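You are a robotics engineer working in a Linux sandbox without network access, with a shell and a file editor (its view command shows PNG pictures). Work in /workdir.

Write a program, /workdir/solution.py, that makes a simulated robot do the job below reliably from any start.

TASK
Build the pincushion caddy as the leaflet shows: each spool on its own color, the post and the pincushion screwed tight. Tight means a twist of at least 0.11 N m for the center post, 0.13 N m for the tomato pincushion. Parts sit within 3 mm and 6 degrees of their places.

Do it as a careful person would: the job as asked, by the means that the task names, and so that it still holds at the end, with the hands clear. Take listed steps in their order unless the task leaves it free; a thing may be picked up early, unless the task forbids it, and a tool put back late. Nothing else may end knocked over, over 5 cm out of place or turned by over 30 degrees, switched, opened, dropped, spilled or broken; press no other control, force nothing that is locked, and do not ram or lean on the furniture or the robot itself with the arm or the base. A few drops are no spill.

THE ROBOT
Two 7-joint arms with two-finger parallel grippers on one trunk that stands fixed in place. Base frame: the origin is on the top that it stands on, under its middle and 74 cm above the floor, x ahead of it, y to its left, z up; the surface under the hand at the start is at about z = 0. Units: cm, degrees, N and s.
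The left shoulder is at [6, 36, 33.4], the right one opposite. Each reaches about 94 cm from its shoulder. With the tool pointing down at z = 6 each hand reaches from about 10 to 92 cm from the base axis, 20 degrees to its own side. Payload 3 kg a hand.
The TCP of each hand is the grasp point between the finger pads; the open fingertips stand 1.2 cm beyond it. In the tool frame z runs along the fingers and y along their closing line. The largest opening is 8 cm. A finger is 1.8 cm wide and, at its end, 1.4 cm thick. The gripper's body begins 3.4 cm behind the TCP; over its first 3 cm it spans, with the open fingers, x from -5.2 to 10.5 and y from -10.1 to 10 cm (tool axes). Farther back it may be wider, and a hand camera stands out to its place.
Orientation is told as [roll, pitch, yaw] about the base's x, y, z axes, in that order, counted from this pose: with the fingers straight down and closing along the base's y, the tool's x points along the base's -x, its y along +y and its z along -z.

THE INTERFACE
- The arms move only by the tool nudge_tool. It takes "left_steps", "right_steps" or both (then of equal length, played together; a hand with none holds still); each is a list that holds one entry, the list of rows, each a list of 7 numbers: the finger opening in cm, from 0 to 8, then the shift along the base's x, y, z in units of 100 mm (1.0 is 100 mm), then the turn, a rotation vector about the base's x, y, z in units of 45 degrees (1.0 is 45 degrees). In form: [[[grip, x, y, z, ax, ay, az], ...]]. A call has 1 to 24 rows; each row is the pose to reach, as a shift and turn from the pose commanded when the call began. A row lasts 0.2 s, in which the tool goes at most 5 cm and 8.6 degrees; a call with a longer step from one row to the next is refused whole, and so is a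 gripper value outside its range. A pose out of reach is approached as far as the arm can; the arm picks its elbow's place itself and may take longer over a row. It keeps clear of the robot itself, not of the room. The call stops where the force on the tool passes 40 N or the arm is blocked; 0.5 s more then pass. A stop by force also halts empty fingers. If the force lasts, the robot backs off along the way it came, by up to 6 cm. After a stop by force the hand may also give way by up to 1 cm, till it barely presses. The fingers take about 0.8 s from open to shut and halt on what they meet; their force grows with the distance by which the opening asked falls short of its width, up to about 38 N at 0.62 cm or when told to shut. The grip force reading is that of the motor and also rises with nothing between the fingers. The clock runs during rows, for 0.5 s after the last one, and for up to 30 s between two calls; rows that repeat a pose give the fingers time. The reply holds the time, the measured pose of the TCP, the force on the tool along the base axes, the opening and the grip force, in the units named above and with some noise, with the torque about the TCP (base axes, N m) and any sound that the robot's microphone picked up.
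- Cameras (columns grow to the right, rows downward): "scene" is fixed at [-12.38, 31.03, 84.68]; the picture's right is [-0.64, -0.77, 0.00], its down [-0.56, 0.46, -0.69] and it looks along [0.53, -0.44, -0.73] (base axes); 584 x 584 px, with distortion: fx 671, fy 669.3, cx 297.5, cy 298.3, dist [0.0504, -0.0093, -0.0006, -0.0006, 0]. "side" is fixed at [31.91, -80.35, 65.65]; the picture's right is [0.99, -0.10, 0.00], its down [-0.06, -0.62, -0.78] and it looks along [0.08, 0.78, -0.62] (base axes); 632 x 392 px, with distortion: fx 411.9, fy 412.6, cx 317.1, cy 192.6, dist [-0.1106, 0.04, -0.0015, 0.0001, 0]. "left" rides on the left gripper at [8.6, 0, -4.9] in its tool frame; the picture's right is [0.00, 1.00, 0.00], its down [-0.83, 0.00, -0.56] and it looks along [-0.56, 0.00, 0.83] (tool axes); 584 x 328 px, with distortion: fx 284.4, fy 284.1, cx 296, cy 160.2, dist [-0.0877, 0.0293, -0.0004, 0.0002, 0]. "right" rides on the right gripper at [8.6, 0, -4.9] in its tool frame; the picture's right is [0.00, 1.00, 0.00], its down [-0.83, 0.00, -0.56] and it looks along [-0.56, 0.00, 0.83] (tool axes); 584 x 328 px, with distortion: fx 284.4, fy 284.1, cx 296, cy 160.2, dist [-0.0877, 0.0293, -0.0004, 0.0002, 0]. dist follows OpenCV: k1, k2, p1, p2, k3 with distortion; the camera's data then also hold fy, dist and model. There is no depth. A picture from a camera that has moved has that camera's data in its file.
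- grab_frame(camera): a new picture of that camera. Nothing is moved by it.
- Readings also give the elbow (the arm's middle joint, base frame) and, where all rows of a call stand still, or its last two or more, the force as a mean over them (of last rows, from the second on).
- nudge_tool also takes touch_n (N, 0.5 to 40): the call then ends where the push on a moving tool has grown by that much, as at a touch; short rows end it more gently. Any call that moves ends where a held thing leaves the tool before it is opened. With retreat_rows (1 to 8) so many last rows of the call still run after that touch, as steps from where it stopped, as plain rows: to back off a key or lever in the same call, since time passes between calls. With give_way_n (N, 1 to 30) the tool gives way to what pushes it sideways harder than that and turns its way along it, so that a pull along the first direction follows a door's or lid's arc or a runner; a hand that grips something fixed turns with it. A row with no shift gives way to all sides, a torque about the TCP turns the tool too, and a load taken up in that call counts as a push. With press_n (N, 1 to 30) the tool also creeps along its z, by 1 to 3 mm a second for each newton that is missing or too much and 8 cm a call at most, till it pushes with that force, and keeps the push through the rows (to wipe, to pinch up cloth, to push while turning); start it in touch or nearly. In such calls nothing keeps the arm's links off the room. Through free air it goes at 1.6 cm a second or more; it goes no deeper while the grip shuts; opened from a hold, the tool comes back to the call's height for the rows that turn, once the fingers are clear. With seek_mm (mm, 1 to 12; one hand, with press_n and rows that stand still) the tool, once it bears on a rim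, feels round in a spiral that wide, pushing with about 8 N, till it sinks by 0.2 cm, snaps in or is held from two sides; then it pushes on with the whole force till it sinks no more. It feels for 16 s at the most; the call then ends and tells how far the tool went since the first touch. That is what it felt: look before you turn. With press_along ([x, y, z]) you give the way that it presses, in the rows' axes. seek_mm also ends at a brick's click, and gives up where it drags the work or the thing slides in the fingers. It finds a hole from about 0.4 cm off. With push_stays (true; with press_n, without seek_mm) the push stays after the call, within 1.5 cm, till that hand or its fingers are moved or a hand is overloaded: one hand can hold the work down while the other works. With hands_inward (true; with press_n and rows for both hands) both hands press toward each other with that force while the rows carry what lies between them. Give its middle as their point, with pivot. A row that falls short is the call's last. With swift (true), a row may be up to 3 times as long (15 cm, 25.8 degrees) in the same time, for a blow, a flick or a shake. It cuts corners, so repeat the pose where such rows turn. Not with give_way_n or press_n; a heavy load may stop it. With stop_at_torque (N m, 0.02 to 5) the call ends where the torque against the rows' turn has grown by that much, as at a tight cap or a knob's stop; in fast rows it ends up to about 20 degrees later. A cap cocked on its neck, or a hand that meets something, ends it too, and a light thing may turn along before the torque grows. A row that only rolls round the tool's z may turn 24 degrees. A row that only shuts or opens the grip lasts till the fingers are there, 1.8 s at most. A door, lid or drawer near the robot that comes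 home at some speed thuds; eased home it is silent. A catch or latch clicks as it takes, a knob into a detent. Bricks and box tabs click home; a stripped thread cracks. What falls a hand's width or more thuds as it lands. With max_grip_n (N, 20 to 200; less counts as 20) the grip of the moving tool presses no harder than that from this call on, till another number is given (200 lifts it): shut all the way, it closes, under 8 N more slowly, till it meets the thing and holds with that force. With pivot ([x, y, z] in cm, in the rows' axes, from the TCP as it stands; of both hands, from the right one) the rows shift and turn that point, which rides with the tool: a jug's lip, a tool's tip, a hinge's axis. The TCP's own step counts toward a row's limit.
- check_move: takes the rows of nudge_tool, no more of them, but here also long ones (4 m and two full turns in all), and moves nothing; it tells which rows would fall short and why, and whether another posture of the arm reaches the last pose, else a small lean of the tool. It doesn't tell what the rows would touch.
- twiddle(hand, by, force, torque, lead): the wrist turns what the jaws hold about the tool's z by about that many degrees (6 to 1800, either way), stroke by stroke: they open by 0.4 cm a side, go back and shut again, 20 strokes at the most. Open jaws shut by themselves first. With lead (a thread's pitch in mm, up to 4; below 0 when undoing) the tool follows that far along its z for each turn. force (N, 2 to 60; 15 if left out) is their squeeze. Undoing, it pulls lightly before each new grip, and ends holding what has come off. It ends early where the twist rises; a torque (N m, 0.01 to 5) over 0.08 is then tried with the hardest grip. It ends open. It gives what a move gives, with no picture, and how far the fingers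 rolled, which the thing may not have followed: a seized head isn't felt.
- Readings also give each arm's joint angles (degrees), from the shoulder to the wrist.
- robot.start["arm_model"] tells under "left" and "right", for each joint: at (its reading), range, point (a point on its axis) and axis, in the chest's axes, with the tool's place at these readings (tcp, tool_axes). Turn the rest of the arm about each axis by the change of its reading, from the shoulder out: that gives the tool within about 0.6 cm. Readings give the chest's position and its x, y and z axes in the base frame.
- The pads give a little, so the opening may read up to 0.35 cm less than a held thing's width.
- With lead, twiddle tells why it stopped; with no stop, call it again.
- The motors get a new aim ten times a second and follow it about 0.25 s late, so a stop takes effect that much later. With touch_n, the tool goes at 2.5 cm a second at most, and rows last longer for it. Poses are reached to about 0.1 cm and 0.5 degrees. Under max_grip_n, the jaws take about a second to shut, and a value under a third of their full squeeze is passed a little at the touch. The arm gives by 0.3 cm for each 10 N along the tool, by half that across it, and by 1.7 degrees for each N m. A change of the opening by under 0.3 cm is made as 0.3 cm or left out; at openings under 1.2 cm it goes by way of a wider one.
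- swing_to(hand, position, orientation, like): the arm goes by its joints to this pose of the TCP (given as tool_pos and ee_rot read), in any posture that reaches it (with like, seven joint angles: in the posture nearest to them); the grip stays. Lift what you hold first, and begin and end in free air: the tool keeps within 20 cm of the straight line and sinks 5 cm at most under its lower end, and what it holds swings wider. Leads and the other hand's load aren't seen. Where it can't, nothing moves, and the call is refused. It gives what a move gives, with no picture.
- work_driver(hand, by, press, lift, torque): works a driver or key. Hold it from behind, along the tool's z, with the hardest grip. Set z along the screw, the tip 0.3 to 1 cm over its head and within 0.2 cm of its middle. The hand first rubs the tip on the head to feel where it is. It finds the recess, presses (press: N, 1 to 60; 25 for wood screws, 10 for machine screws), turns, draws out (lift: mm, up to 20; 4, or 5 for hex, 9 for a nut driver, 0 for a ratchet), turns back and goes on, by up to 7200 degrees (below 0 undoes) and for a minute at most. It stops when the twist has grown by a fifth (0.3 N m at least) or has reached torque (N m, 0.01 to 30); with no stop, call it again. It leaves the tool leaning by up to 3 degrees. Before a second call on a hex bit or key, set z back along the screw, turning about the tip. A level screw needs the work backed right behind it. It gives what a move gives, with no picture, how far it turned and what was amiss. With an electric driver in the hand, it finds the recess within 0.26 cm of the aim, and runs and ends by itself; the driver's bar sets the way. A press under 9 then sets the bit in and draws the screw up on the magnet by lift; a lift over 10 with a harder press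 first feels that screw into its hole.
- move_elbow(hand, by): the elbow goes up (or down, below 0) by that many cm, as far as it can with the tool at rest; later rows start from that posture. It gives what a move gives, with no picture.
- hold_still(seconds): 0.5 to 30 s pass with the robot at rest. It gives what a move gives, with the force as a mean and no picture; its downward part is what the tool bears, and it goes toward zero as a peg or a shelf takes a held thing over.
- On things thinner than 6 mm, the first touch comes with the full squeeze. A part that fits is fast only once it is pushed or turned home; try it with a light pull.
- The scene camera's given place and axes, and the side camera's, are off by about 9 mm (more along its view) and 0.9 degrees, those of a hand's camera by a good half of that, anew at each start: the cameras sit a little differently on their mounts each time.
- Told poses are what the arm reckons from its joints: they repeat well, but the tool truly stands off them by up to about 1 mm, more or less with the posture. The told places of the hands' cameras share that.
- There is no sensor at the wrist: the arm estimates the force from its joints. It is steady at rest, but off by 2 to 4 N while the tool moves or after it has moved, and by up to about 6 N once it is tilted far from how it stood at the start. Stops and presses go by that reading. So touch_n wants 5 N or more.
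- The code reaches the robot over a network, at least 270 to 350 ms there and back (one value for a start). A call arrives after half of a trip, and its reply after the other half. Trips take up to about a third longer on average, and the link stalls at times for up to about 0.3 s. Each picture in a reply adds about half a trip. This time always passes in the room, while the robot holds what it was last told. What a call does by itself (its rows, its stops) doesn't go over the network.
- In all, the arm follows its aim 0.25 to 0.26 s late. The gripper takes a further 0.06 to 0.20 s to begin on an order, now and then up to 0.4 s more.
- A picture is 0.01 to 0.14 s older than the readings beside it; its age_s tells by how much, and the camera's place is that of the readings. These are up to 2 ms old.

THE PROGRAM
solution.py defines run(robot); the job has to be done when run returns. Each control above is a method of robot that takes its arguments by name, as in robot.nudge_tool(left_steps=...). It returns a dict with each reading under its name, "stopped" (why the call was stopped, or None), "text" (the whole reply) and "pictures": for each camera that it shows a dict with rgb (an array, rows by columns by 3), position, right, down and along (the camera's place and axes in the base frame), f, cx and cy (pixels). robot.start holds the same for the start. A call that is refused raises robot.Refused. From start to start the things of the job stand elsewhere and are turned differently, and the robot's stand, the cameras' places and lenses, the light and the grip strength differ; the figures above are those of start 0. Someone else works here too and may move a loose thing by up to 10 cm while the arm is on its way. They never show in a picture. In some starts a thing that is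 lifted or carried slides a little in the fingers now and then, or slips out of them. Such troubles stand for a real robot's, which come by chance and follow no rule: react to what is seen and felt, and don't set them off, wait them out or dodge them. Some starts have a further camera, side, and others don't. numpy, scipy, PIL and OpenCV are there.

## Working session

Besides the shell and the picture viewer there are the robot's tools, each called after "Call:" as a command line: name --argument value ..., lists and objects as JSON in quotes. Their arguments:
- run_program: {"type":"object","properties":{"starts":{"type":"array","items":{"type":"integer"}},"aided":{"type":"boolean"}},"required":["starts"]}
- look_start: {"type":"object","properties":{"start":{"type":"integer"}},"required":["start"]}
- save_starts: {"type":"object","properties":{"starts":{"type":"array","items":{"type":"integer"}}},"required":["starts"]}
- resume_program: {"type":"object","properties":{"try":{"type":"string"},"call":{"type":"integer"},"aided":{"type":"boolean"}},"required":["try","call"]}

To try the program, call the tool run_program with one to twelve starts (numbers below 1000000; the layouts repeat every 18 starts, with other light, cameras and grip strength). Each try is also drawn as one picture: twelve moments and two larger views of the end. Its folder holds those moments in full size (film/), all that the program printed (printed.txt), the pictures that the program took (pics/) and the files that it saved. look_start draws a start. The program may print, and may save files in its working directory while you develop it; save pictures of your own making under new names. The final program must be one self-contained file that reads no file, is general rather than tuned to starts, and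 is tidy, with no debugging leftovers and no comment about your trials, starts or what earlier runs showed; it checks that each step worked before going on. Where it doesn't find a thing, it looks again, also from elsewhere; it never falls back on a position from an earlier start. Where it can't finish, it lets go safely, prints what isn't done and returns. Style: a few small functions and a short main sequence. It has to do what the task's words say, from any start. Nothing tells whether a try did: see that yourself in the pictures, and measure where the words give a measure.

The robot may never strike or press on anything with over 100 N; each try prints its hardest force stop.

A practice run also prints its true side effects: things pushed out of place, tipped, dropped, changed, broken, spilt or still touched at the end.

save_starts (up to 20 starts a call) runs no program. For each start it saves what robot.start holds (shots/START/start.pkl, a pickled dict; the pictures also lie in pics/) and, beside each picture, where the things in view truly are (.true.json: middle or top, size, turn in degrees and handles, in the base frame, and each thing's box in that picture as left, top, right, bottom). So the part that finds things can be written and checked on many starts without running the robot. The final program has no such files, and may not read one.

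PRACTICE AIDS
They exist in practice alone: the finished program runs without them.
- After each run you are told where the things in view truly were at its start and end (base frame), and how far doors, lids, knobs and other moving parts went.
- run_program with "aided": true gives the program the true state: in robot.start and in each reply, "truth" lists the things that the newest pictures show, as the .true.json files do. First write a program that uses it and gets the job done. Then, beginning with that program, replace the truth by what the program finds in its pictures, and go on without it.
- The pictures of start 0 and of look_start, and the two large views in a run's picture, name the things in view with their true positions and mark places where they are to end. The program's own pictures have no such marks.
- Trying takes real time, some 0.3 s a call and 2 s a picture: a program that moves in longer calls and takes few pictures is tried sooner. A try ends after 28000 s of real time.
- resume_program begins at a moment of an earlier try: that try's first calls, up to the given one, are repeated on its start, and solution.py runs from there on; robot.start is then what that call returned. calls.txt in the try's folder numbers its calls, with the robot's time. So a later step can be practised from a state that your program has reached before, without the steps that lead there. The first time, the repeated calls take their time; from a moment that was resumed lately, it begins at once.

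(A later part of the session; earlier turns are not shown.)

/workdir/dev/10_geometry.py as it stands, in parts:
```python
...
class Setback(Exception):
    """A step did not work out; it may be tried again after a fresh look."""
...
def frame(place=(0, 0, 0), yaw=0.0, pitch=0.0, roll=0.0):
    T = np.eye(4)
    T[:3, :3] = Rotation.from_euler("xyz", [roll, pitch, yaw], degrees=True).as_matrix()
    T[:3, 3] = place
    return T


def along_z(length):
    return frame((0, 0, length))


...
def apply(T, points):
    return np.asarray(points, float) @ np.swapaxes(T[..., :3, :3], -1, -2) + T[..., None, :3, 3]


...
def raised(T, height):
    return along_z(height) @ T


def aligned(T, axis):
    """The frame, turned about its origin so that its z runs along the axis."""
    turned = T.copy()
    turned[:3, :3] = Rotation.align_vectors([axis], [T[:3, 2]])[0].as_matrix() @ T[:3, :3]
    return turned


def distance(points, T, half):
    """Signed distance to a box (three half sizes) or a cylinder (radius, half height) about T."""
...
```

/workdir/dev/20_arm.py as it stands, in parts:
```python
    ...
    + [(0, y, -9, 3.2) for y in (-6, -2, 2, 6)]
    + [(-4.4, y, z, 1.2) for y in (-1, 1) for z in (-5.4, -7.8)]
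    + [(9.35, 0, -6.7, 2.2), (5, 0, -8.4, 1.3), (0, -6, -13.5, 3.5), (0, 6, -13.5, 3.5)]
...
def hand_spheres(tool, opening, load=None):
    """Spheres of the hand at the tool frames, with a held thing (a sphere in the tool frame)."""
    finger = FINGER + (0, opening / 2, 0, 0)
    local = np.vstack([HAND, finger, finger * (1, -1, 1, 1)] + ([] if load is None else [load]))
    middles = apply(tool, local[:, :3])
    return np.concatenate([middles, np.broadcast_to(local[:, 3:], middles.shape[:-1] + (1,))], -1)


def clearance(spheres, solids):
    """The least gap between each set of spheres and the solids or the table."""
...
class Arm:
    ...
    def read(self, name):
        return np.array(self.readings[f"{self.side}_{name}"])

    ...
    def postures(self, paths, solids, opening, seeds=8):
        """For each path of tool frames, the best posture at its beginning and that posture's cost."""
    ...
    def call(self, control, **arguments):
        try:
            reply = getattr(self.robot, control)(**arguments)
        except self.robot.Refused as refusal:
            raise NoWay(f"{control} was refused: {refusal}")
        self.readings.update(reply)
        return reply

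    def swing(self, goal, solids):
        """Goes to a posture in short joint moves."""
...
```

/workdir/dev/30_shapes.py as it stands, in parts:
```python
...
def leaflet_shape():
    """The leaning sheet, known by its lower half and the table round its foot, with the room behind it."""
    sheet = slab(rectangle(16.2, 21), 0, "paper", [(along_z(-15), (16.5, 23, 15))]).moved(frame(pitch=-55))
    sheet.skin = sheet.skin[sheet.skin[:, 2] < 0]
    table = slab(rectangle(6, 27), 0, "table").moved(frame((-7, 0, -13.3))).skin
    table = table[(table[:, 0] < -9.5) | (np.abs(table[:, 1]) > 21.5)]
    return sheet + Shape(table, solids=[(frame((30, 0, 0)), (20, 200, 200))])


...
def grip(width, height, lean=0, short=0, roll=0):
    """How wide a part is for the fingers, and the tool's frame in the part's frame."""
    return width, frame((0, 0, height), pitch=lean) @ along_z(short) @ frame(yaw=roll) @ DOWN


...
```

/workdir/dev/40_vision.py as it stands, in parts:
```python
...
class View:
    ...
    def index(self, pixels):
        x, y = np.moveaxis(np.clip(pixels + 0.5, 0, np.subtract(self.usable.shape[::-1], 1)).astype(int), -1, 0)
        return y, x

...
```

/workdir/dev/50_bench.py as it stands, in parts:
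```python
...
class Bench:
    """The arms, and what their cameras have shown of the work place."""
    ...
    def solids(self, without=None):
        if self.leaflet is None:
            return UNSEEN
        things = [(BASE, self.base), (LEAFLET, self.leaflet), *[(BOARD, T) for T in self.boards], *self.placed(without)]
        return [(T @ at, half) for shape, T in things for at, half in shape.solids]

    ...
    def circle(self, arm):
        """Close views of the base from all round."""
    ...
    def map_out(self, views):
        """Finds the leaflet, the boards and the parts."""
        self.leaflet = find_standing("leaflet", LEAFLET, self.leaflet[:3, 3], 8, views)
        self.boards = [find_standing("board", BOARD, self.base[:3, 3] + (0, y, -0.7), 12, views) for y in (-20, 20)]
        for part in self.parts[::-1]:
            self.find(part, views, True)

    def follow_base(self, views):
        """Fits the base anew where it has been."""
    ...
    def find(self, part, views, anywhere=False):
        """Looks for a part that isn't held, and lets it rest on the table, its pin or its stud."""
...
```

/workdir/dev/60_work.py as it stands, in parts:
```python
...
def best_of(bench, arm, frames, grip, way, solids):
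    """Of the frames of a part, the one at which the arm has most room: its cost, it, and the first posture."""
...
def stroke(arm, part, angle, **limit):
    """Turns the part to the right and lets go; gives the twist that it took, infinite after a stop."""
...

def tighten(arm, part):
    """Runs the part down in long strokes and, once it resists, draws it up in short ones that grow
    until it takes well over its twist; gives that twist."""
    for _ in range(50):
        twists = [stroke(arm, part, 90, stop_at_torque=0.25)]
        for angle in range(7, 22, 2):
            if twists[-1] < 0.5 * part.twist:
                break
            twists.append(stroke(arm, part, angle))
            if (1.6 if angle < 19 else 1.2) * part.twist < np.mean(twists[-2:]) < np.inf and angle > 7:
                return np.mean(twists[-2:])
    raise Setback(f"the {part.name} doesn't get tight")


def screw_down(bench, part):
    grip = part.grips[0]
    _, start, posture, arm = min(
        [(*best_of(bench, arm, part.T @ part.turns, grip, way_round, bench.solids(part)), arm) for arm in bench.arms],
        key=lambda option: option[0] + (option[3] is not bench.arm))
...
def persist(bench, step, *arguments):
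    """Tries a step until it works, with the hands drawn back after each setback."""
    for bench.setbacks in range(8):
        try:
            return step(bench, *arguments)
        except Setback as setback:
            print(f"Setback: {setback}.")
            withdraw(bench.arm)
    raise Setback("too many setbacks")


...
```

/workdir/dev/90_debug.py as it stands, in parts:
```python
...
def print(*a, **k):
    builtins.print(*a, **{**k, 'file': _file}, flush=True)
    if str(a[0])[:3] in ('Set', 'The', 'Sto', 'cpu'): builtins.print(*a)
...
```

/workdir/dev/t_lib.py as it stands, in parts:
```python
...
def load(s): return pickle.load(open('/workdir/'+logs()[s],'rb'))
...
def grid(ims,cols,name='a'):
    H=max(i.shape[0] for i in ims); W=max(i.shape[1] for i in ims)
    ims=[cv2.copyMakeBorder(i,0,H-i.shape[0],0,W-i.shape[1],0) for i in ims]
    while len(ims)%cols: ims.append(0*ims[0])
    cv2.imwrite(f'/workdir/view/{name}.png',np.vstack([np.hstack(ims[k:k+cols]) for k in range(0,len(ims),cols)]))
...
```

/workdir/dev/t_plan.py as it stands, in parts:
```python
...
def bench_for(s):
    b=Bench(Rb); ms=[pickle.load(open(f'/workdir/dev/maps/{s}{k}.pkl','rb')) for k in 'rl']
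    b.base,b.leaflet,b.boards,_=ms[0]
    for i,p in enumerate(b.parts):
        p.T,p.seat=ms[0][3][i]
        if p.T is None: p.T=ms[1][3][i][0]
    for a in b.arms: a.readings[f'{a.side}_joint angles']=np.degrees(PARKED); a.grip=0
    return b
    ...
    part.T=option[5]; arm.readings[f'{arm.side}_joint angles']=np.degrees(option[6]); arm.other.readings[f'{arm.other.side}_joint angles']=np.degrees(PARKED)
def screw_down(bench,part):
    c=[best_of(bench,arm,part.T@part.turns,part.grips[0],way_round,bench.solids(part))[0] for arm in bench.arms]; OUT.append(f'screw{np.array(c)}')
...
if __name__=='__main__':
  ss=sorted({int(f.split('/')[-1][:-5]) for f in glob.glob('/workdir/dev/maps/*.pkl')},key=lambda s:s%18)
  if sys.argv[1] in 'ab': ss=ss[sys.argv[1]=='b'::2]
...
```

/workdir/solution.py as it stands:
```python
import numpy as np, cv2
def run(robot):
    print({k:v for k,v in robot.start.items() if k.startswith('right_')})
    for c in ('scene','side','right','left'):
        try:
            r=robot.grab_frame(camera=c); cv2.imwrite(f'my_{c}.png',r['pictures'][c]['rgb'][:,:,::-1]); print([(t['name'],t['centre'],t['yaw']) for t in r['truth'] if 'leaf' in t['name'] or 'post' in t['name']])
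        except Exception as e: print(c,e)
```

View /workdir/view/a.png

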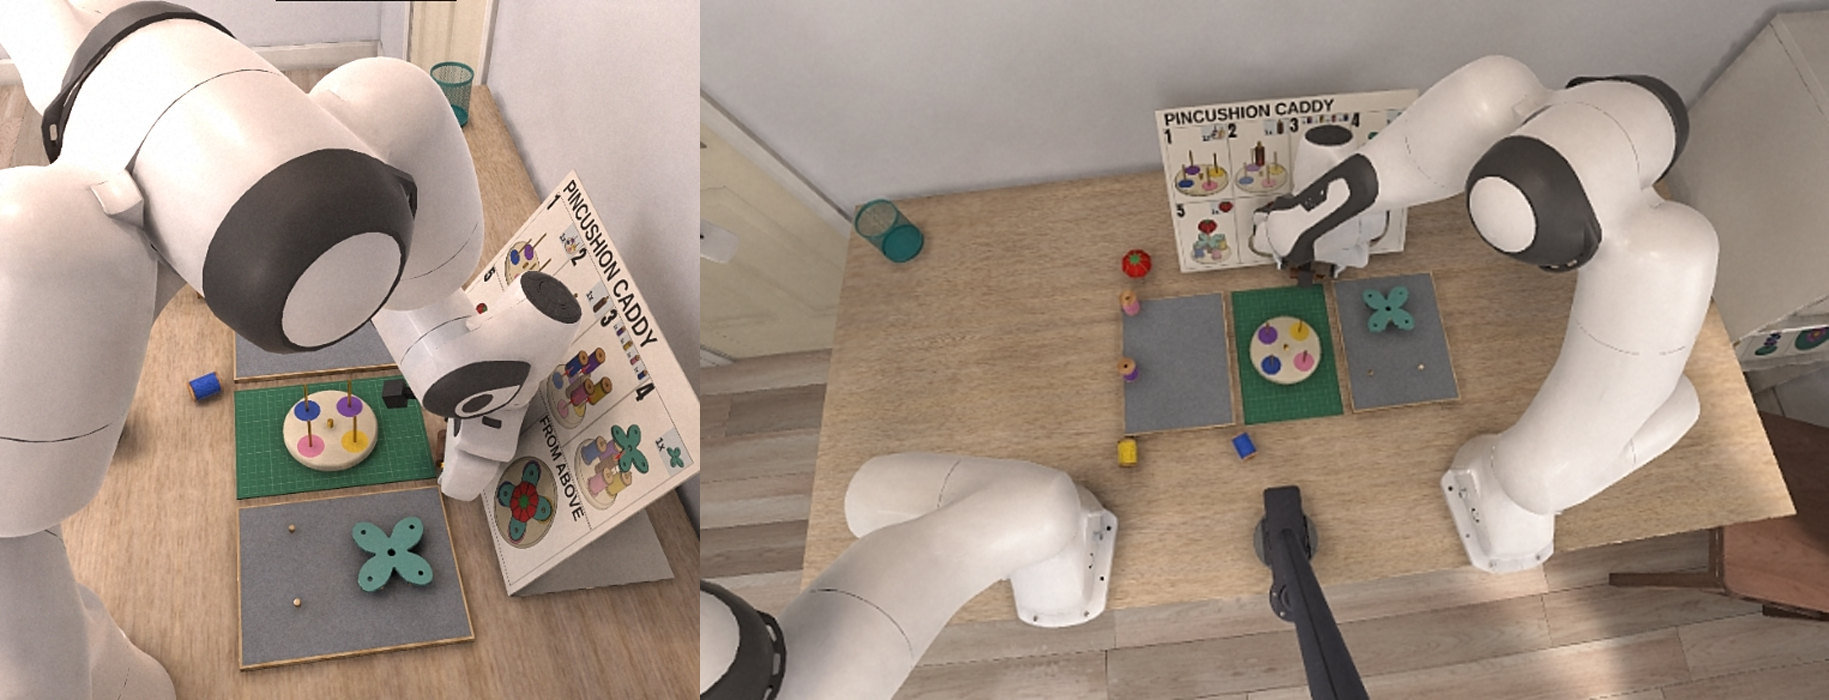

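```bash
cd /workdir; export OMP_NUM_THREADS=1; cat > dev/t_x.py <<'E'
import sys; sys.path.insert(0,'/workdir/dev')
from t_plan import *
np.set_printoptions(precision=2)
L={e['n']:e for e in pickle.load(open('/workdir/runs/026_start46/log.pkl','rb'))}
T=L[42]['leaflet']; print(T)
tool=frame([46.5,-9.85,3.49],-16.3,14.6,0.4)@DOWN
S=hand_spheres(tool,8.0)
at,h=LEAFLET.solids[0]; print(at,h)
d=distance(S[:,:3],T@at,h)-S[:,3]
for k in d.argsort()[:6]: print(d[k].round(2),S[k],apply(inv(tool),S[k:k+1,:3])[0])
for n in (51,52): print(L[n]['tool'])
E
python3 dev/t_x.py; python3 - <<'E'
import json,glob
for f in sorted(glob.glob('/workdir/shots/1[01]/pics/000_scene.true.json')):
    d=json.load(open(f)); d=d if isinstance(d,list) else d.get('things',d.get('truth'))
    print([t for t in d if 'leaf' in t['name']])
E
```

```text
[[ 1.    0.   -0.   58.8 ]
 [-0.    1.   -0.   -8.28]
 [ 0.    0.    1.   13.3 ]
 [ 0.    0.    0.    1.  ]]
[[ 0.57  0.   -0.82 12.29]
 [ 0.    1.    0.    0.  ]
 [ 0.82  0.    0.57 -8.6 ]
 [ 0.    0.    0.    1.  ]] (16.5, 23, 15)
0.97 [ 52.16 -10.5    7.61   1.2 ] [-4.4  1.  -5.4]
1.42 [ 51.6  -12.42   7.6    1.2 ] [-4.4 -1.  -5.4]
1.83 [ 52.74 -10.69   9.94   1.2 ] [-4.4  1.  -7.8]
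2.18 [50.91 -1.8   7.9   1.2 ] [-0.8  9.  -4.7]
2.27 [48.03 -5.35  2.9   0.6 ] [-0.35  4.75  0.55]
2.28 [ 52.18 -12.61   9.92   1.2 ] [-4.4 -1.  -7.8]
[[ -0.94   0.24  -0.24  48.77]
 [  0.23   0.97   0.06 -10.6 ]
 [  0.25   0.    -0.97  15.98]
 [  0.     0.     0.     1.  ]]
[[ -0.93   0.26  -0.24  47.06]
 [  0.25   0.97   0.06 -10.01]
 [  0.25  -0.01  -0.97   5.49]
 [  0.     0.     0.     1.  ]]
[{'name': 'caddy leaflet', 'centre': [58.9, -7.7, 13.3], 'size': [42.0, 19.3, 26.5], 'yaw': -90.0, 'tilt': 0, 'foot_top_z': [0.0, 26.5], 'box': [448, 225, 598, 588]}]
[{'name': 'caddy leaflet', 'centre': [49.6, 3.9, 13.3], 'size': [42.0, 19.3, 26.5], 'yaw': -88.0, 'tilt': 0, 'foot_top_z': [0.0, 26.5], 'box': [403, 163, 598, 539]}]
```

```bash
cd /workdir; export OMP_NUM_THREADS=1 OPENBLAS_NUM_THREADS=1; python3 - <<'E'
import sys; sys.path.insert(0,'dev'); from ed import *
sub(A,'[(-4.4, y, z, 1.2) for y in (-1, 1) for z in (-5.4, -7.8)]','[(-4.2, y, z, 1.5) for y in (-1.5, 1.5) for z in (-4.9, -7.6)]')
sub(S,'[(along_z(-15), (16.5, 23, 15))]','[(along_z(-14.4), (16.5, 23, 15))]')
s=open(W).read()
a=s.index('def tighten'); b=s.index('def screw_down')
s=s[:a]+'''def tighten(arm, part):
    """Runs the part down in long strokes and, once it resists, draws it up in short ones until four
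    of them have taken well over its twist; gives their mean. After a weak one they grow, since the
    pads may have let the part creep."""
    for _ in range(50):
        twist, angle, firm = stroke(arm, part, 90, stop_at_torque=0.25), 7, []
        while twist > 0.5 * part.twist and angle < 20:
            twist = stroke(arm, part, angle)
            if 1.3 * part.twist < twist < np.inf:
                firm.append(twist)
            else:
                angle += 2
            if len(firm) == 4 or sum(firm) > 5 * part.twist and len(firm) > 1:
                return np.mean(firm)
    raise Setback(f"the {part.name} doesn't get tight")


'''+s[b:]
open(W,'w').write(s)
sub(W,'for bench.setbacks in range(8):','for bench.setbacks in range(12):')
sub(B,'''        for part in self.parts[::-1]:
            self.find(part, views, True)

''','''        self.find_loose(views)

    def find_loose(self, views, wanted=None):
        """A part that doesn't show counts as still being in the way where it was, unless it is wanted."""
        for part in self.parts[::-1]:
            before = part.T
            if not part.done:
                self.find(part, views, True)
            if part.T is None and part is not wanted:
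                part.T = before

''')
sub(B,'''        for part in self.parts[::-1]:
            if not part.done:
                self.find(part, views, True)
        for x, y in''','''        self.find_loose(views, wanted)
        for x, y in''')
E
(timeout 550 python3 dev/t_plan.py a > /tmp/pa.txt 2>&1 &  timeout 550 python3 dev/t_plan.py b > /tmp/pb.txt 2>&1; wait); cat /tmp/pa.txt /tmp/pb.txt | sort -n | sed -E 's/ screw\[[^]]*\]//g; s/[a-z]{4}>(.)[01]\([0-9.]+\)/\1/g; s/ i[0-9a-f]{4}//g; s/\[[^]]*\]//g' | cut -c1-330
```

```text
0 cent_r1(5.2) r r r l r r l 23
1 pinc_l1(3.4) cent_l1(4.8) l r r pink_l1(4.1) l r l l 36
1 pinc_l1(3.5) cent_l1(4.6) l r r pink_l1(4.0) l r l l 39
2 l r yell_r2(4.8)L yell_r1(3.3) l r r r l 33
3 l purp_r3(4.2) r r r r l FAIL there is no way to take hold of the pincushion 34
4 l r yell_r2(5.6)L yell_r1(3.1) l l r l l 36
5 l purp_l3(7.4) l r pink_r3(4.0) l r r l 29
6 r purp_r3(3.8) l yell_l3(3.6) r r blue_l9(6.9)L blue_l3(3.4) r r pinc_r5(4.2) l 57
7 FAIL there is no way to take hold of the center post 7
8 l purp_l1(4.0) r r pink_l3(4.4) l r r l 24
9 l r r r r r l 20
10 cent_l5(7.4)L cent_l1(3.6) l r yell_r2(3.5)L yell_r1(3.1) l l blue_l2(3.8)L blue_l1(2.9) l l r 66
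11 cent_l3(4.1) r blue_r0(0.7) pink_r0(0.8) purp_r9(6.9)L purp_r3(3.4) r r r r l pinc_l1(2.0) l 71
12 l r r pink_r2(4.5)L pink_r1(3.1) r r r l 36
13 l purp_r3(4.2) l l l r r l 23
14 cent_r4(5.5)L cent_r3(4.1) l purp_l1(3.7) r r pink_r3(4.2) r r r pinc_l3(3.3) l 52
15 cent_l5(6.4)L cent_l1(3.7) l purp_l3(5.2) r r l l l l 36
16 l purp_r3(4.9) l l pink_l4(3.9)L pink_l1(3.4) r r l l 36
17 l r r r blue_r3(6.0) r r l 21
```

```bash
cd /workdir; cat > dev/exp8.py <<'E'


def run(robot):
    import pickle
    np.set_printoptions(suppress=True, precision=2)
    b = Bench(robot); L, R = b.arms
    for each in b.arms:
        each.grip = 4.0
        each.go(raised(each.tool, 42 - each.tool[2, 3]), 3); each.go(frame((42 - each.tool[0, 3], 0, 0)) @ each.tool, 3)
    solids = [(frame((70, 0, 0)), (20, 25, 28)), (frame((80, 0, 0)), (10, 200, 200)), (frame((30, 0, 0)), (20, 36, 7.5))]
    R.swing(PARKED, solids); out = []
    for lean, roll in ((0, 0), (45, 0), (55, 0), (65, 0), (75, 0), (60, 12), (60, -12), (60, 25), (60, -25), (45, 25), (45, -25), (30, 90), (30, -90), (45, 60), (45, -60), (35, 180), (45, 180)):
        tools = [frame((38, 52, 0), yaw, lean) @ frame(yaw=roll) @ DOWN for yaw in range(0, 360, 15)]
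        low = -clearance(hand_spheres(tools[0], 4.0), [])
        paths = np.array([[raised(T, low + 6), raised(T, low + 1)] for T in tools])
        q, c = L.postures(paths, solids, 4.0, 10); k = c.argmin()
        if np.isinf(c[k]): print(lean, roll, 'no posture'); continue
        L.swing(q[k], solids)
        L.go(raised(tools[k], low + 1.8))
        L.call('hold_still', seconds=0.5); f0 = L.read('contact_force')[2]
        left = L.go(raised(tools[k], low - 2.0), 0.16, touch_n=7)
        T = L.tool; L.call('hold_still', seconds=0.5); f = L.read('contact_force')[2] - f0
        S = hand_spheres(T, 4.0); j = (S[:, 2] - S[:, 3]).argmin()
        print(lean, roll, 'down in tool', -T[2, :3], 'tcp z', round(T[2, 3], 2), 'model', round(low, 2), apply(inv(T), S[j:j + 1, :3])[0], 'F', round(f, 1), 'left', round(left, 2))
        out.append((T, f)); L.go(raised(T, 7))
    pickle.dump(out, open('log.pkl', 'wb'))
E
cat dev/[1-6]0_*.py dev/exp8.py > solution.py
```

```text
(no output)
```

Call:
run_program --starts '[9]' --aided true

```text
start 9: the program ran to its end; ended at 222 s after 115 calls; force stops 0; side effects: none; picture: runs/032_start9/film.png
truly, at the start (base frame, cm): silk spool middle [32.5, 20.2, 3.2], turned 16.0 degrees; silk spool middle [24.1, 22.3, 3.2], turned -119.0 degrees; silk spool middle [25.9, 7.1, 3.2], turned -161.0 degrees; silk spool middle [39.3, 18.8, 3.2], turned 44.0 degrees; petal plate middle [37.4, -23.1, 2.5], turned -90.0 degrees; center post middle [21.7, -15.4, 4.2], turned -101.0 degrees; tomato pincushion middle [21.7, -23.6, 3.1], turned 145.0 degrees; caddy leaflet middle [59.4, -5.1, 13.3], turned -87.0 degrees; caddy parts board middle [32.4, -23.6, 1.1], turned -90.0 degrees; caddy base middle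 [32.0, -4.0, 3.8], turned -90.0 degrees; caddy cutting mat middle [32.0, -4.0, 0.2], turned -90.0 degrees; caddy spool board middle [32.1, 16.2, 0.5], turned -92.0 degrees
truly, at the end (base frame, cm): silk spool middle [32.5, 20.2, 3.2], turned 16.0 degrees; silk spool middle [24.1, 22.3, 3.2], turned -119.0 degrees; silk spool middle [25.9, 7.1, 3.2], turned -161.0 degrees; silk spool middle [39.3, 18.8, 3.2], turned 44.0 degrees; petal plate middle [37.4, -23.1, 2.5], turned -90.0 degrees; center post middle [21.7, -15.4, 4.2], turned -101.0 degrees; tomato pincushion middle [21.7, -23.6, 3.1], turned 145.0 degrees; caddy spool board middle [32.1, 16.2, 0.5], turned -92.0 degrees
0 0 down in tool [ 0. -0.  1.] tcp z 1.26 model 1.15 [0.35 2.75 0.55] F 0.6 left 2.11
45 0 down in tool [-0.71  0.    0.71] tcp z 1.52 model 1.24 [-0.35  2.75  0.55] F 0.5 left 2.28
55 0 down in tool [-0.82  0.    0.58] tcp z 1.66 model 2.13 [-4.2  1.5 -4.9] F 1.2 left 1.53
65 0 down in tool [-0.9  -0.    0.43] tcp z 2.79 model 3.24 [-4.2 -1.5 -4.9] F 1.4 left 1.55
75 0 down in tool [-0.97 -0.    0.26] tcp z 3.85 model 4.29 [-4.2 -1.5 -4.9] F 1.2 left 1.56
60 12 down in tool [-0.85 -0.18  0.5 ] tcp z 2.46 model 2.88 [-4.2 -1.5 -4.9] F -0.2 left 1.58
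60 -12 down in tool [-0.85  0.17  0.5 ] tcp z 2.43 model 2.88 [-4.2  1.5 -4.9] F 2.5 left 1.55
60 25 down in tool [-0.79 -0.36  0.5 ] tcp z 2.7 model 2.9 [-4.2 -1.5 -4.9] F 1.7 left 1.8
60 -25 down in tool [-0.78  0.36  0.5 ] tcp z 2.81 model 2.9 [-4.2  1.5 -4.9] F 0.7 left 1.91
45 25 down in tool [-0.64 -0.3   0.71] tcp z 2.48 model 2.04 [-0.35 -2.75  0.55] F 0.4 left 2.45
45 -25 down in tool [-0.64  0.3   0.71] tcp z 2.46 model 2.04 [-0.35  2.75  0.55] F 0.6 left 2.43
30 90 down in tool [ 0.   -0.5   0.87] tcp z 2.79 model 2.45 [-0.35 -2.75  0.55] F -1.5 left 2.34
30 -90 down in tool [0.   0.5  0.87] tcp z 2.78 model 2.45 [-0.35  2.75  0.55] F 0.6 left 2.33
45 60 down in tool [-0.35 -0.61  0.71] tcp z 3.69 model 3.67 [-0.8 -9.  -4.7] F 1.4 left 2.02
45 -60 down in tool [-0.35  0.61  0.71] tcp z 3.68 model 3.67 [-0.8  9.  -4.7] F 0.7 left 2.01
35 180 down in tool [0.57 0.   0.82] tcp z 1.53 model 2.07 [ 9.35  0.   -6.7 ] F 0.5 left 1.46
45 180 down in tool [0.71 0.   0.71] tcp z 3.32 model 4.07 [ 9.35 -0.   -6.7 ] F -0.9 left 1.25
```

```bash
cd /workdir; export OMP_NUM_THREADS=1 OPENBLAS_NUM_THREADS=1; python3 - <<'E'
import sys; sys.path.insert(0,'dev'); from ed import *
sub(A,'[(-4.2, y, z, 1.5) for y in (-1.5, 1.5) for z in (-4.9, -7.6)]','[(-4.4, y, z, 1.2) for y in (-1, 1) for z in (-5.4, -7.8)]')
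sub(S,'[(along_z(-14.4), (16.5, 23, 15))]','[(along_z(-14.2), (16.5, 23, 15))]')
import pickle,glob,json,numpy as np
for f in sorted(glob.glob('dev/maps/*.pkl')):
    s=int(f.split('/')[-1][:-5]); m=pickle.load(open(f,'rb'))
    d=json.load(open(f'shots/{s%18}/pics/000_scene.true.json')); d=d if isinstance(d,list) else d.get('things',d.get('truth'))
    t=[t for t in d if 'leaf' in t['name']][0]
    print(s%18,(m[1][:2,3]-t['centre'][:2]).round(1),round(np.degrees(np.arctan2(m[1][1,0],m[1][0,0]))-t['yaw']-90),end='; ')
E
python3 dev/t_plan.py 3 7 | cut -c1-200; python3 dev/t_top.py $(ls dev/maps | sed 's/[lr].pkl//' | sort -u | awk '$1%18==7 || $1%18==3')
```

```text
0 [-0.   0.1] 0; 0 [-0.1 -0.3] 0; 14 [-0.1 -0.5] 0; 14 [-0.1 -0.4] 0; 1 [-0.1  0.3] 0; 1 [-0.1 -0.6] 0; 4 [-0.1 -0.3] 0; 4 [-0.  -0.3] 0; 7 [-0.6  0.2] 1; 7 [-0.1 -0.4] -1; 8 [-0.6 -0.2] -2; 8 [-0.2 -0.3] 0; 9 [-0.1 -0.3] 0; 9 [-0.1 -0.5] 0; 10 [ 0.  -0.5] 0; 10 [-0.  -0.6] 0; 11 [-0.1 -0.4] 0; 11 [-0.2 -0.2] 0; 2 [-0.   0.5] 0; 2 [ 0.  -0.4] 0; 12 [-0.  -0.4] 0; 12 [ 0.  -0.5] 0; 13 [-0.  -0.4] 0; 13 [-0.2 -0.4] 0; 15 [ 0.  -0.4] 0; 15 [-0.1 -0.5] 0; 16 [-0.1  0.2] 0; 16 [-0.1 -0.5] 0; 17 [-0.  -0.2] 0; 17 [-0.1 -0.3] 0; 1 [-0.1  0.3] 0; 1 [-0.1 -0.5] 0; 3 [-0.1  0.4] 0; 3 [-0.1 -0.3] 0; 5 [0.  0.6] 0; 5 [-0.1 -0.2] 0; 6 [-0.2  0.6] 0; 6 [-0.  -0.2] 0; 3 cent>l0(1.2) screw[1.1 1.2] i0005 purp_l3(3.8)[41. 34.] purp>r0(1.5) yell>r0(1.0) pink>r0(1.1) blue>r0(1.1) peta>l1(2.3) i0500 pinc_l1(2.5)[ 21. -14.] pinc>l0(1.4) screw[1. 1.] 19
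7 icccb FAIL there is no way to take hold of the center post 5
25 [('cent', [43.7, -6.9, 1.3], 91)]
3 []
```

View /workdir/view/a.png

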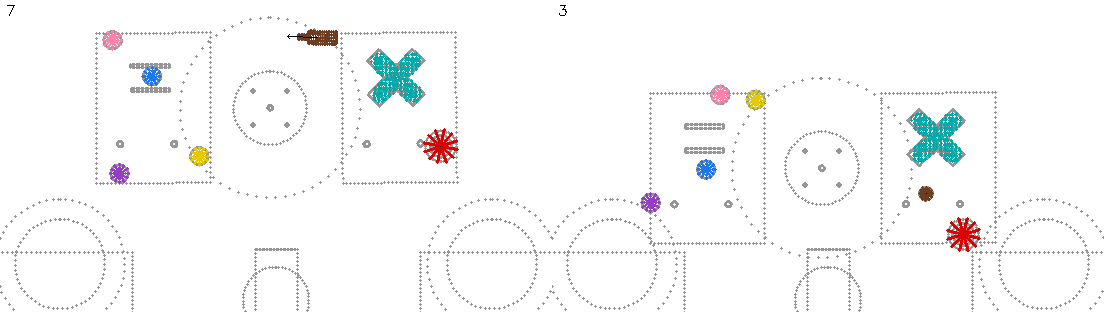

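```bash
cd /workdir; export OMP_NUM_THREADS=1 OPENBLAS_NUM_THREADS=1; cat > dev/t_mc.py <<'E'
# where can a part be grasped at all?  t_mc.py seed count
import sys; sys.path.insert(0,'/workdir/dev')
import t_plan
from t_plan import *
ss=sorted({int(f.split('/')[-1][:-5]) for f in glob.glob('/workdir/dev/maps/*.pkl')})
def sample(rng):
    s=rng.choice(ss); b=bench_for(s); k=rng.choice([0,0,1,2,3,4,6]); p=b.parts[k]
    for i,q in enumerate(b.parts):
        q.done=i<k
        if i>k: q.T=None
    tilt=rng.choice([0,p.lying,p.lying,p.lying]) if k<6 else rng.choice([0,45])
    while True:
        x,y=rng.uniform(12,b.base[0,3]+17),rng.uniform(-40,40)
        T=frame((x,y,0),rng.uniform(0,360),tilt); P=apply(T,p.shape.skin[:,:3])
        z=0
        for B in b.boards:
            if distance(np.array([x,y,0.5]),B@along_z(-0.5),(12.5,9.5,0.5))<0: z=1
        if z==0 and norm([x-b.base[0,3],y-b.base[1,3]])<15: z=0.3
        T[2,3]=z-P[:,2].min()+0.01; P=apply(T,p.shape.skin[:,:3])
        sol=[(a,h) for a,h in b.solids(p) if a[2,3]<12]+[(b.leaflet@frame(pitch=-55)@along_z(-15),(16.5,23,15))]
        if min(distance(P,a,h).min() for a,h in sol)>0 and min(distance(P,a,h).min() for a,h in STAND)>0.5: break
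    p.T=T; return s,b,k,p,tilt
if __name__=='__main__':
  rng=np.random.default_rng(int(sys.argv[1])); R=[]
  for n in range(int(sys.argv[2])):
    s,b,k,p,tilt=sample(rng)
    ok=next((g for g,grip in enumerate(p.grips) for arm in b.arms if np.isfinite(best_of(b,arm,p.T@p.turns,grip,way_in,b.solids(p))[0])),None)
    R.append((s,k,tilt,p.T,ok,b.base))
  pickle.dump(R,open(f'/tmp/mc{sys.argv[1]}.pkl','wb'))
E
cat > dev/t_mcshow.py <<'E'
import sys; sys.path.insert(0,'/workdir/dev')
from t_top import *
import collections
R=sum([pickle.load(open(f'/tmp/mc{k}.pkl','rb')) for k in sys.argv[1:]],[])
print(len(R),collections.Counter((('post','spool','spool','spool','spool','','tom')[r[1]],int(r[2]),r[4] is not None) for r in R)); print(collections.Counter(r[4] for r in R if r[1]<5))
ims=[]
for near in (0,1):
    sc=7; im=np.full((56*sc,92*sc,3),255,np.uint8); px=lambda P: tuple(np.int32([(46-P[1])*sc,(54-P[0])*sc]).tolist())
    for y in (-36,36): cv2.circle(im,px((6,y)),int(10.8*sc),(150,)*3)
    for s,k,tilt,T,ok,base in R:
        if (base[0,3]<27)!=near: continue
        cv2.circle(im,px(base[:2,3]),int(6.2*sc),(200,)*3)
        c=(0,0,255) if ok is None else (150,210,150)
        if k==6: cv2.circle(im,px(T[:2,3]),12,c,1)
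        elif tilt==0: cv2.circle(im,px(T[:2,3]),6,c,-1)
        else: cv2.line(im,px(T[:2,3]-T[:2,2]*(2 if k else 3.2)),px(T[:2,3]+T[:2,2]*(2 if k else 3.2)),c,5 if k else 2)
    ims.append(im)
grid(ims,2)
E
(time timeout 570 python3 dev/t_mc.py 1 300 & timeout 570 python3 dev/t_mc.py 2 300; wait) 2>&1 | grep -v '^$'; python3 dev/t_mcshow.py 1 2
```

```text
real	2m26.035s
user	2m23.610s
sys	0m1.039s
600 Counter({('spool', 90, True): 264, ('post', 90, True): 121, ('spool', 0, True): 82, ('tom', 0, True): 43, ('post', 0, True): 41, ('tom', 45, True): 40, ('post', 90, False): 7, ('spool', 90, False): 2})
Counter({1: 246, 0: 110, 2: 55, 4: 44, 8: 29, 3: 17, None: 9, 5: 6, 9: 1})
```

View /workdir/view/a.png

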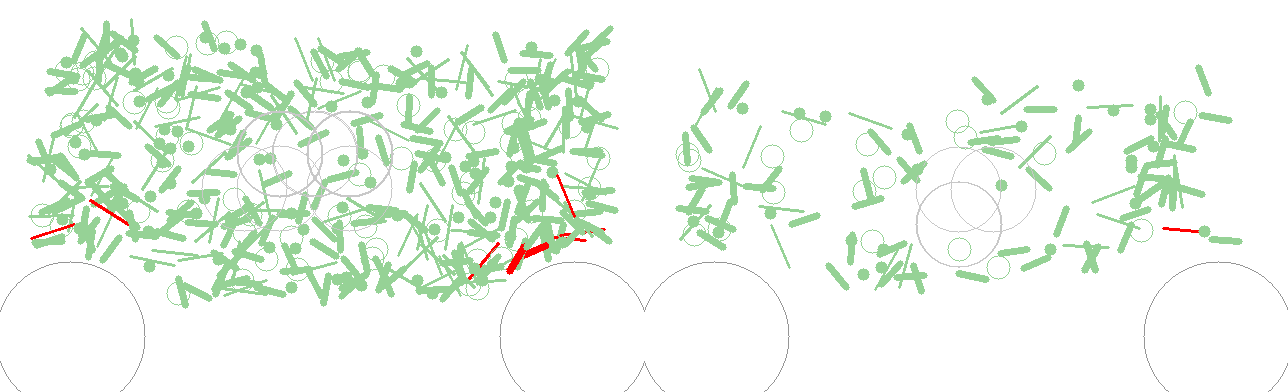

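```bash
cd /workdir; export OMP_NUM_THREADS=1 OPENBLAS_NUM_THREADS=1; (timeout 280 python3 dev/t_mc.py 3 400 & timeout 280 python3 dev/t_mc.py 4 400; wait); cat > dev/t_mc2.py <<'E'
import sys; sys.path.insert(0,'/workdir/dev')
from t_plan import *
R=[r for k in (1,2,3,4) for r in pickle.load(open(f'/tmp/mc{k}.pkl','rb')) if r[4] is None]
b=bench_for(25); T=b.parts[0].T; T=aligned(T,T[:3,2]*(1,1,0)); T[2,3]=1.39; R.append((25,0,90,T,None,None))
b=bench_for(28); T=b.parts[0].T; T=aligned(T,T[:3,2]*(1,1,0)); T[2,3]=1.09; R.append((28,0,90,T,None,None))
for n,(s,k,tilt,T,ok,base) in enumerate(R):
    if n%2!=int(sys.argv[1]): continue
    b=bench_for(s); p=b.parts[k]
    for i,q in enumerate(b.parts):
        q.done=i<k
        if i>k: q.T=None
    p.T=T; w,L=p.grips[0][0],p.grips[-1][0]
    fam={f'{h}/{lean}':grip(w,h,lean,0.42*w) for h in ((-2.3,0.7) if k==0 else (-1.2,1.2)) for lean in (-150,-135,-120,-105,-90,-75,-60,-45,-30,30,45,60,75,90,105,120,135,150)}
    fam['al']=grip(L,0,-90,0.55*w,90)
    if k==0: fam.update({f's{lean}':grip(0.78,2.4,lean,0.6) for lean in (-90,-60,-45,45,60,90)})
    good=[n for n,g in fam.items() if any(np.isfinite(best_of(b,a,p.T@p.turns,g,way_in,b.solids(p))[0]) for a in b.arms)]
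    print(p.name[:4],tilt,T[:3,3],T[:2,2],*good,flush=True)
E
timeout 280 python3 dev/t_mc2.py 0 > /tmp/a0 & timeout 280 python3 dev/t_mc2.py 1 > /tmp/a1; wait; cat /tmp/a0 /tmp/a1
```

```text
cent 90 [ 20.7 -37.2   1.1] [ 0.1 -1. ]
cent 90 [21.  38.4  1.1] [-0.3  0.9]
cent 90 [23.7 30.4  2.1] [0.5 0.8] 0.7/-75 0.7/-45 0.7/75 s-90 s-45 s90
yell 90 [ 18.1 -30.3   1.5] [ 0.4 -0.9] al
cent 90 [ 26.  -34.9   1.1] [0.9 0.4] -2.3/-60 -2.3/-45 -2.3/75 0.7/-75 0.7/-60 0.7/75 0.7/90
pinc 45 [12.1 -4.2  2.3] [-0.3 -0.6] -1.2/-75 -1.2/-60 -1.2/-45 -1.2/-30 -1.2/30 -1.2/45 -1.2/60 -1.2/75 -1.2/90 -1.2/105 1.2/-75 1.2/-60 1.2/-45 1.2/-30 1.2/30 1.2/45 1.2/60 1.2/75 1.2/90 al
cent 90 [19.1 26.9  2.1] [0.3 0.9]
cent 90 [ 20.4 -38.2   1.1] [ 0. -1.]
pinc 45 [47.4 27.1  2.3] [-0.2 -0.7] -1.2/-75 -1.2/-60 -1.2/-45 -1.2/-30 -1.2/30 -1.2/45 -1.2/60 -1.2/75 1.2/-90 1.2/-75 1.2/-60 1.2/-45 1.2/-30 1.2/30 1.2/45 1.2/60 1.2/75 1.2/90 1.2/105 al
cent 90 [ 15.  -24.3   1.1] [-1.  0.] -2.3/-105 -2.3/105 -2.3/120 -2.3/135
cent 90 [ 21.1 -31.4   1.1] [-0.1 -1. ] -2.3/120
cent 90 [ 19.9 -34.5   1.1] [-0.1 -1. ]
cent 90 [ 16.8 -23.1   1.1] [ 0.8 -0.6]
purp 90 [ 17.  -27.9   1.5] [-0.9  0.5] al
cent 90 [22.4 30.9  1.1] [0.2 1. ] al
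pinc 45 [15.3 21.3  3.3] [-0.6 -0.3] -1.2/-75 -1.2/-60 -1.2/60 -1.2/75 -1.2/90 1.2/-75 1.2/-60 1.2/-45 1.2/-30 1.2/30 1.2/45 1.2/60 1.2/75 1.2/90 1.2/105 al
cent 90 [17.2 24.4  1.1] [-0.3  1. ] -2.3/-105 -2.3/120 0.7/-105
yell 90 [12.9  0.8  1.8] [ 1.  -0.1] -1.2/-90 -1.2/-60 1.2/90 1.2/120
cent 90 [43.7 -6.9  1.4] [0. 1.] -2.3/-120 -2.3/-105 -2.3/-90 -2.3/-75 -2.3/-60 -2.3/60 -2.3/75 -2.3/90 -2.3/105 -2.3/120 0.7/-120 0.7/-105 0.7/-90 0.7/90 0.7/105 0.7/120 al
```

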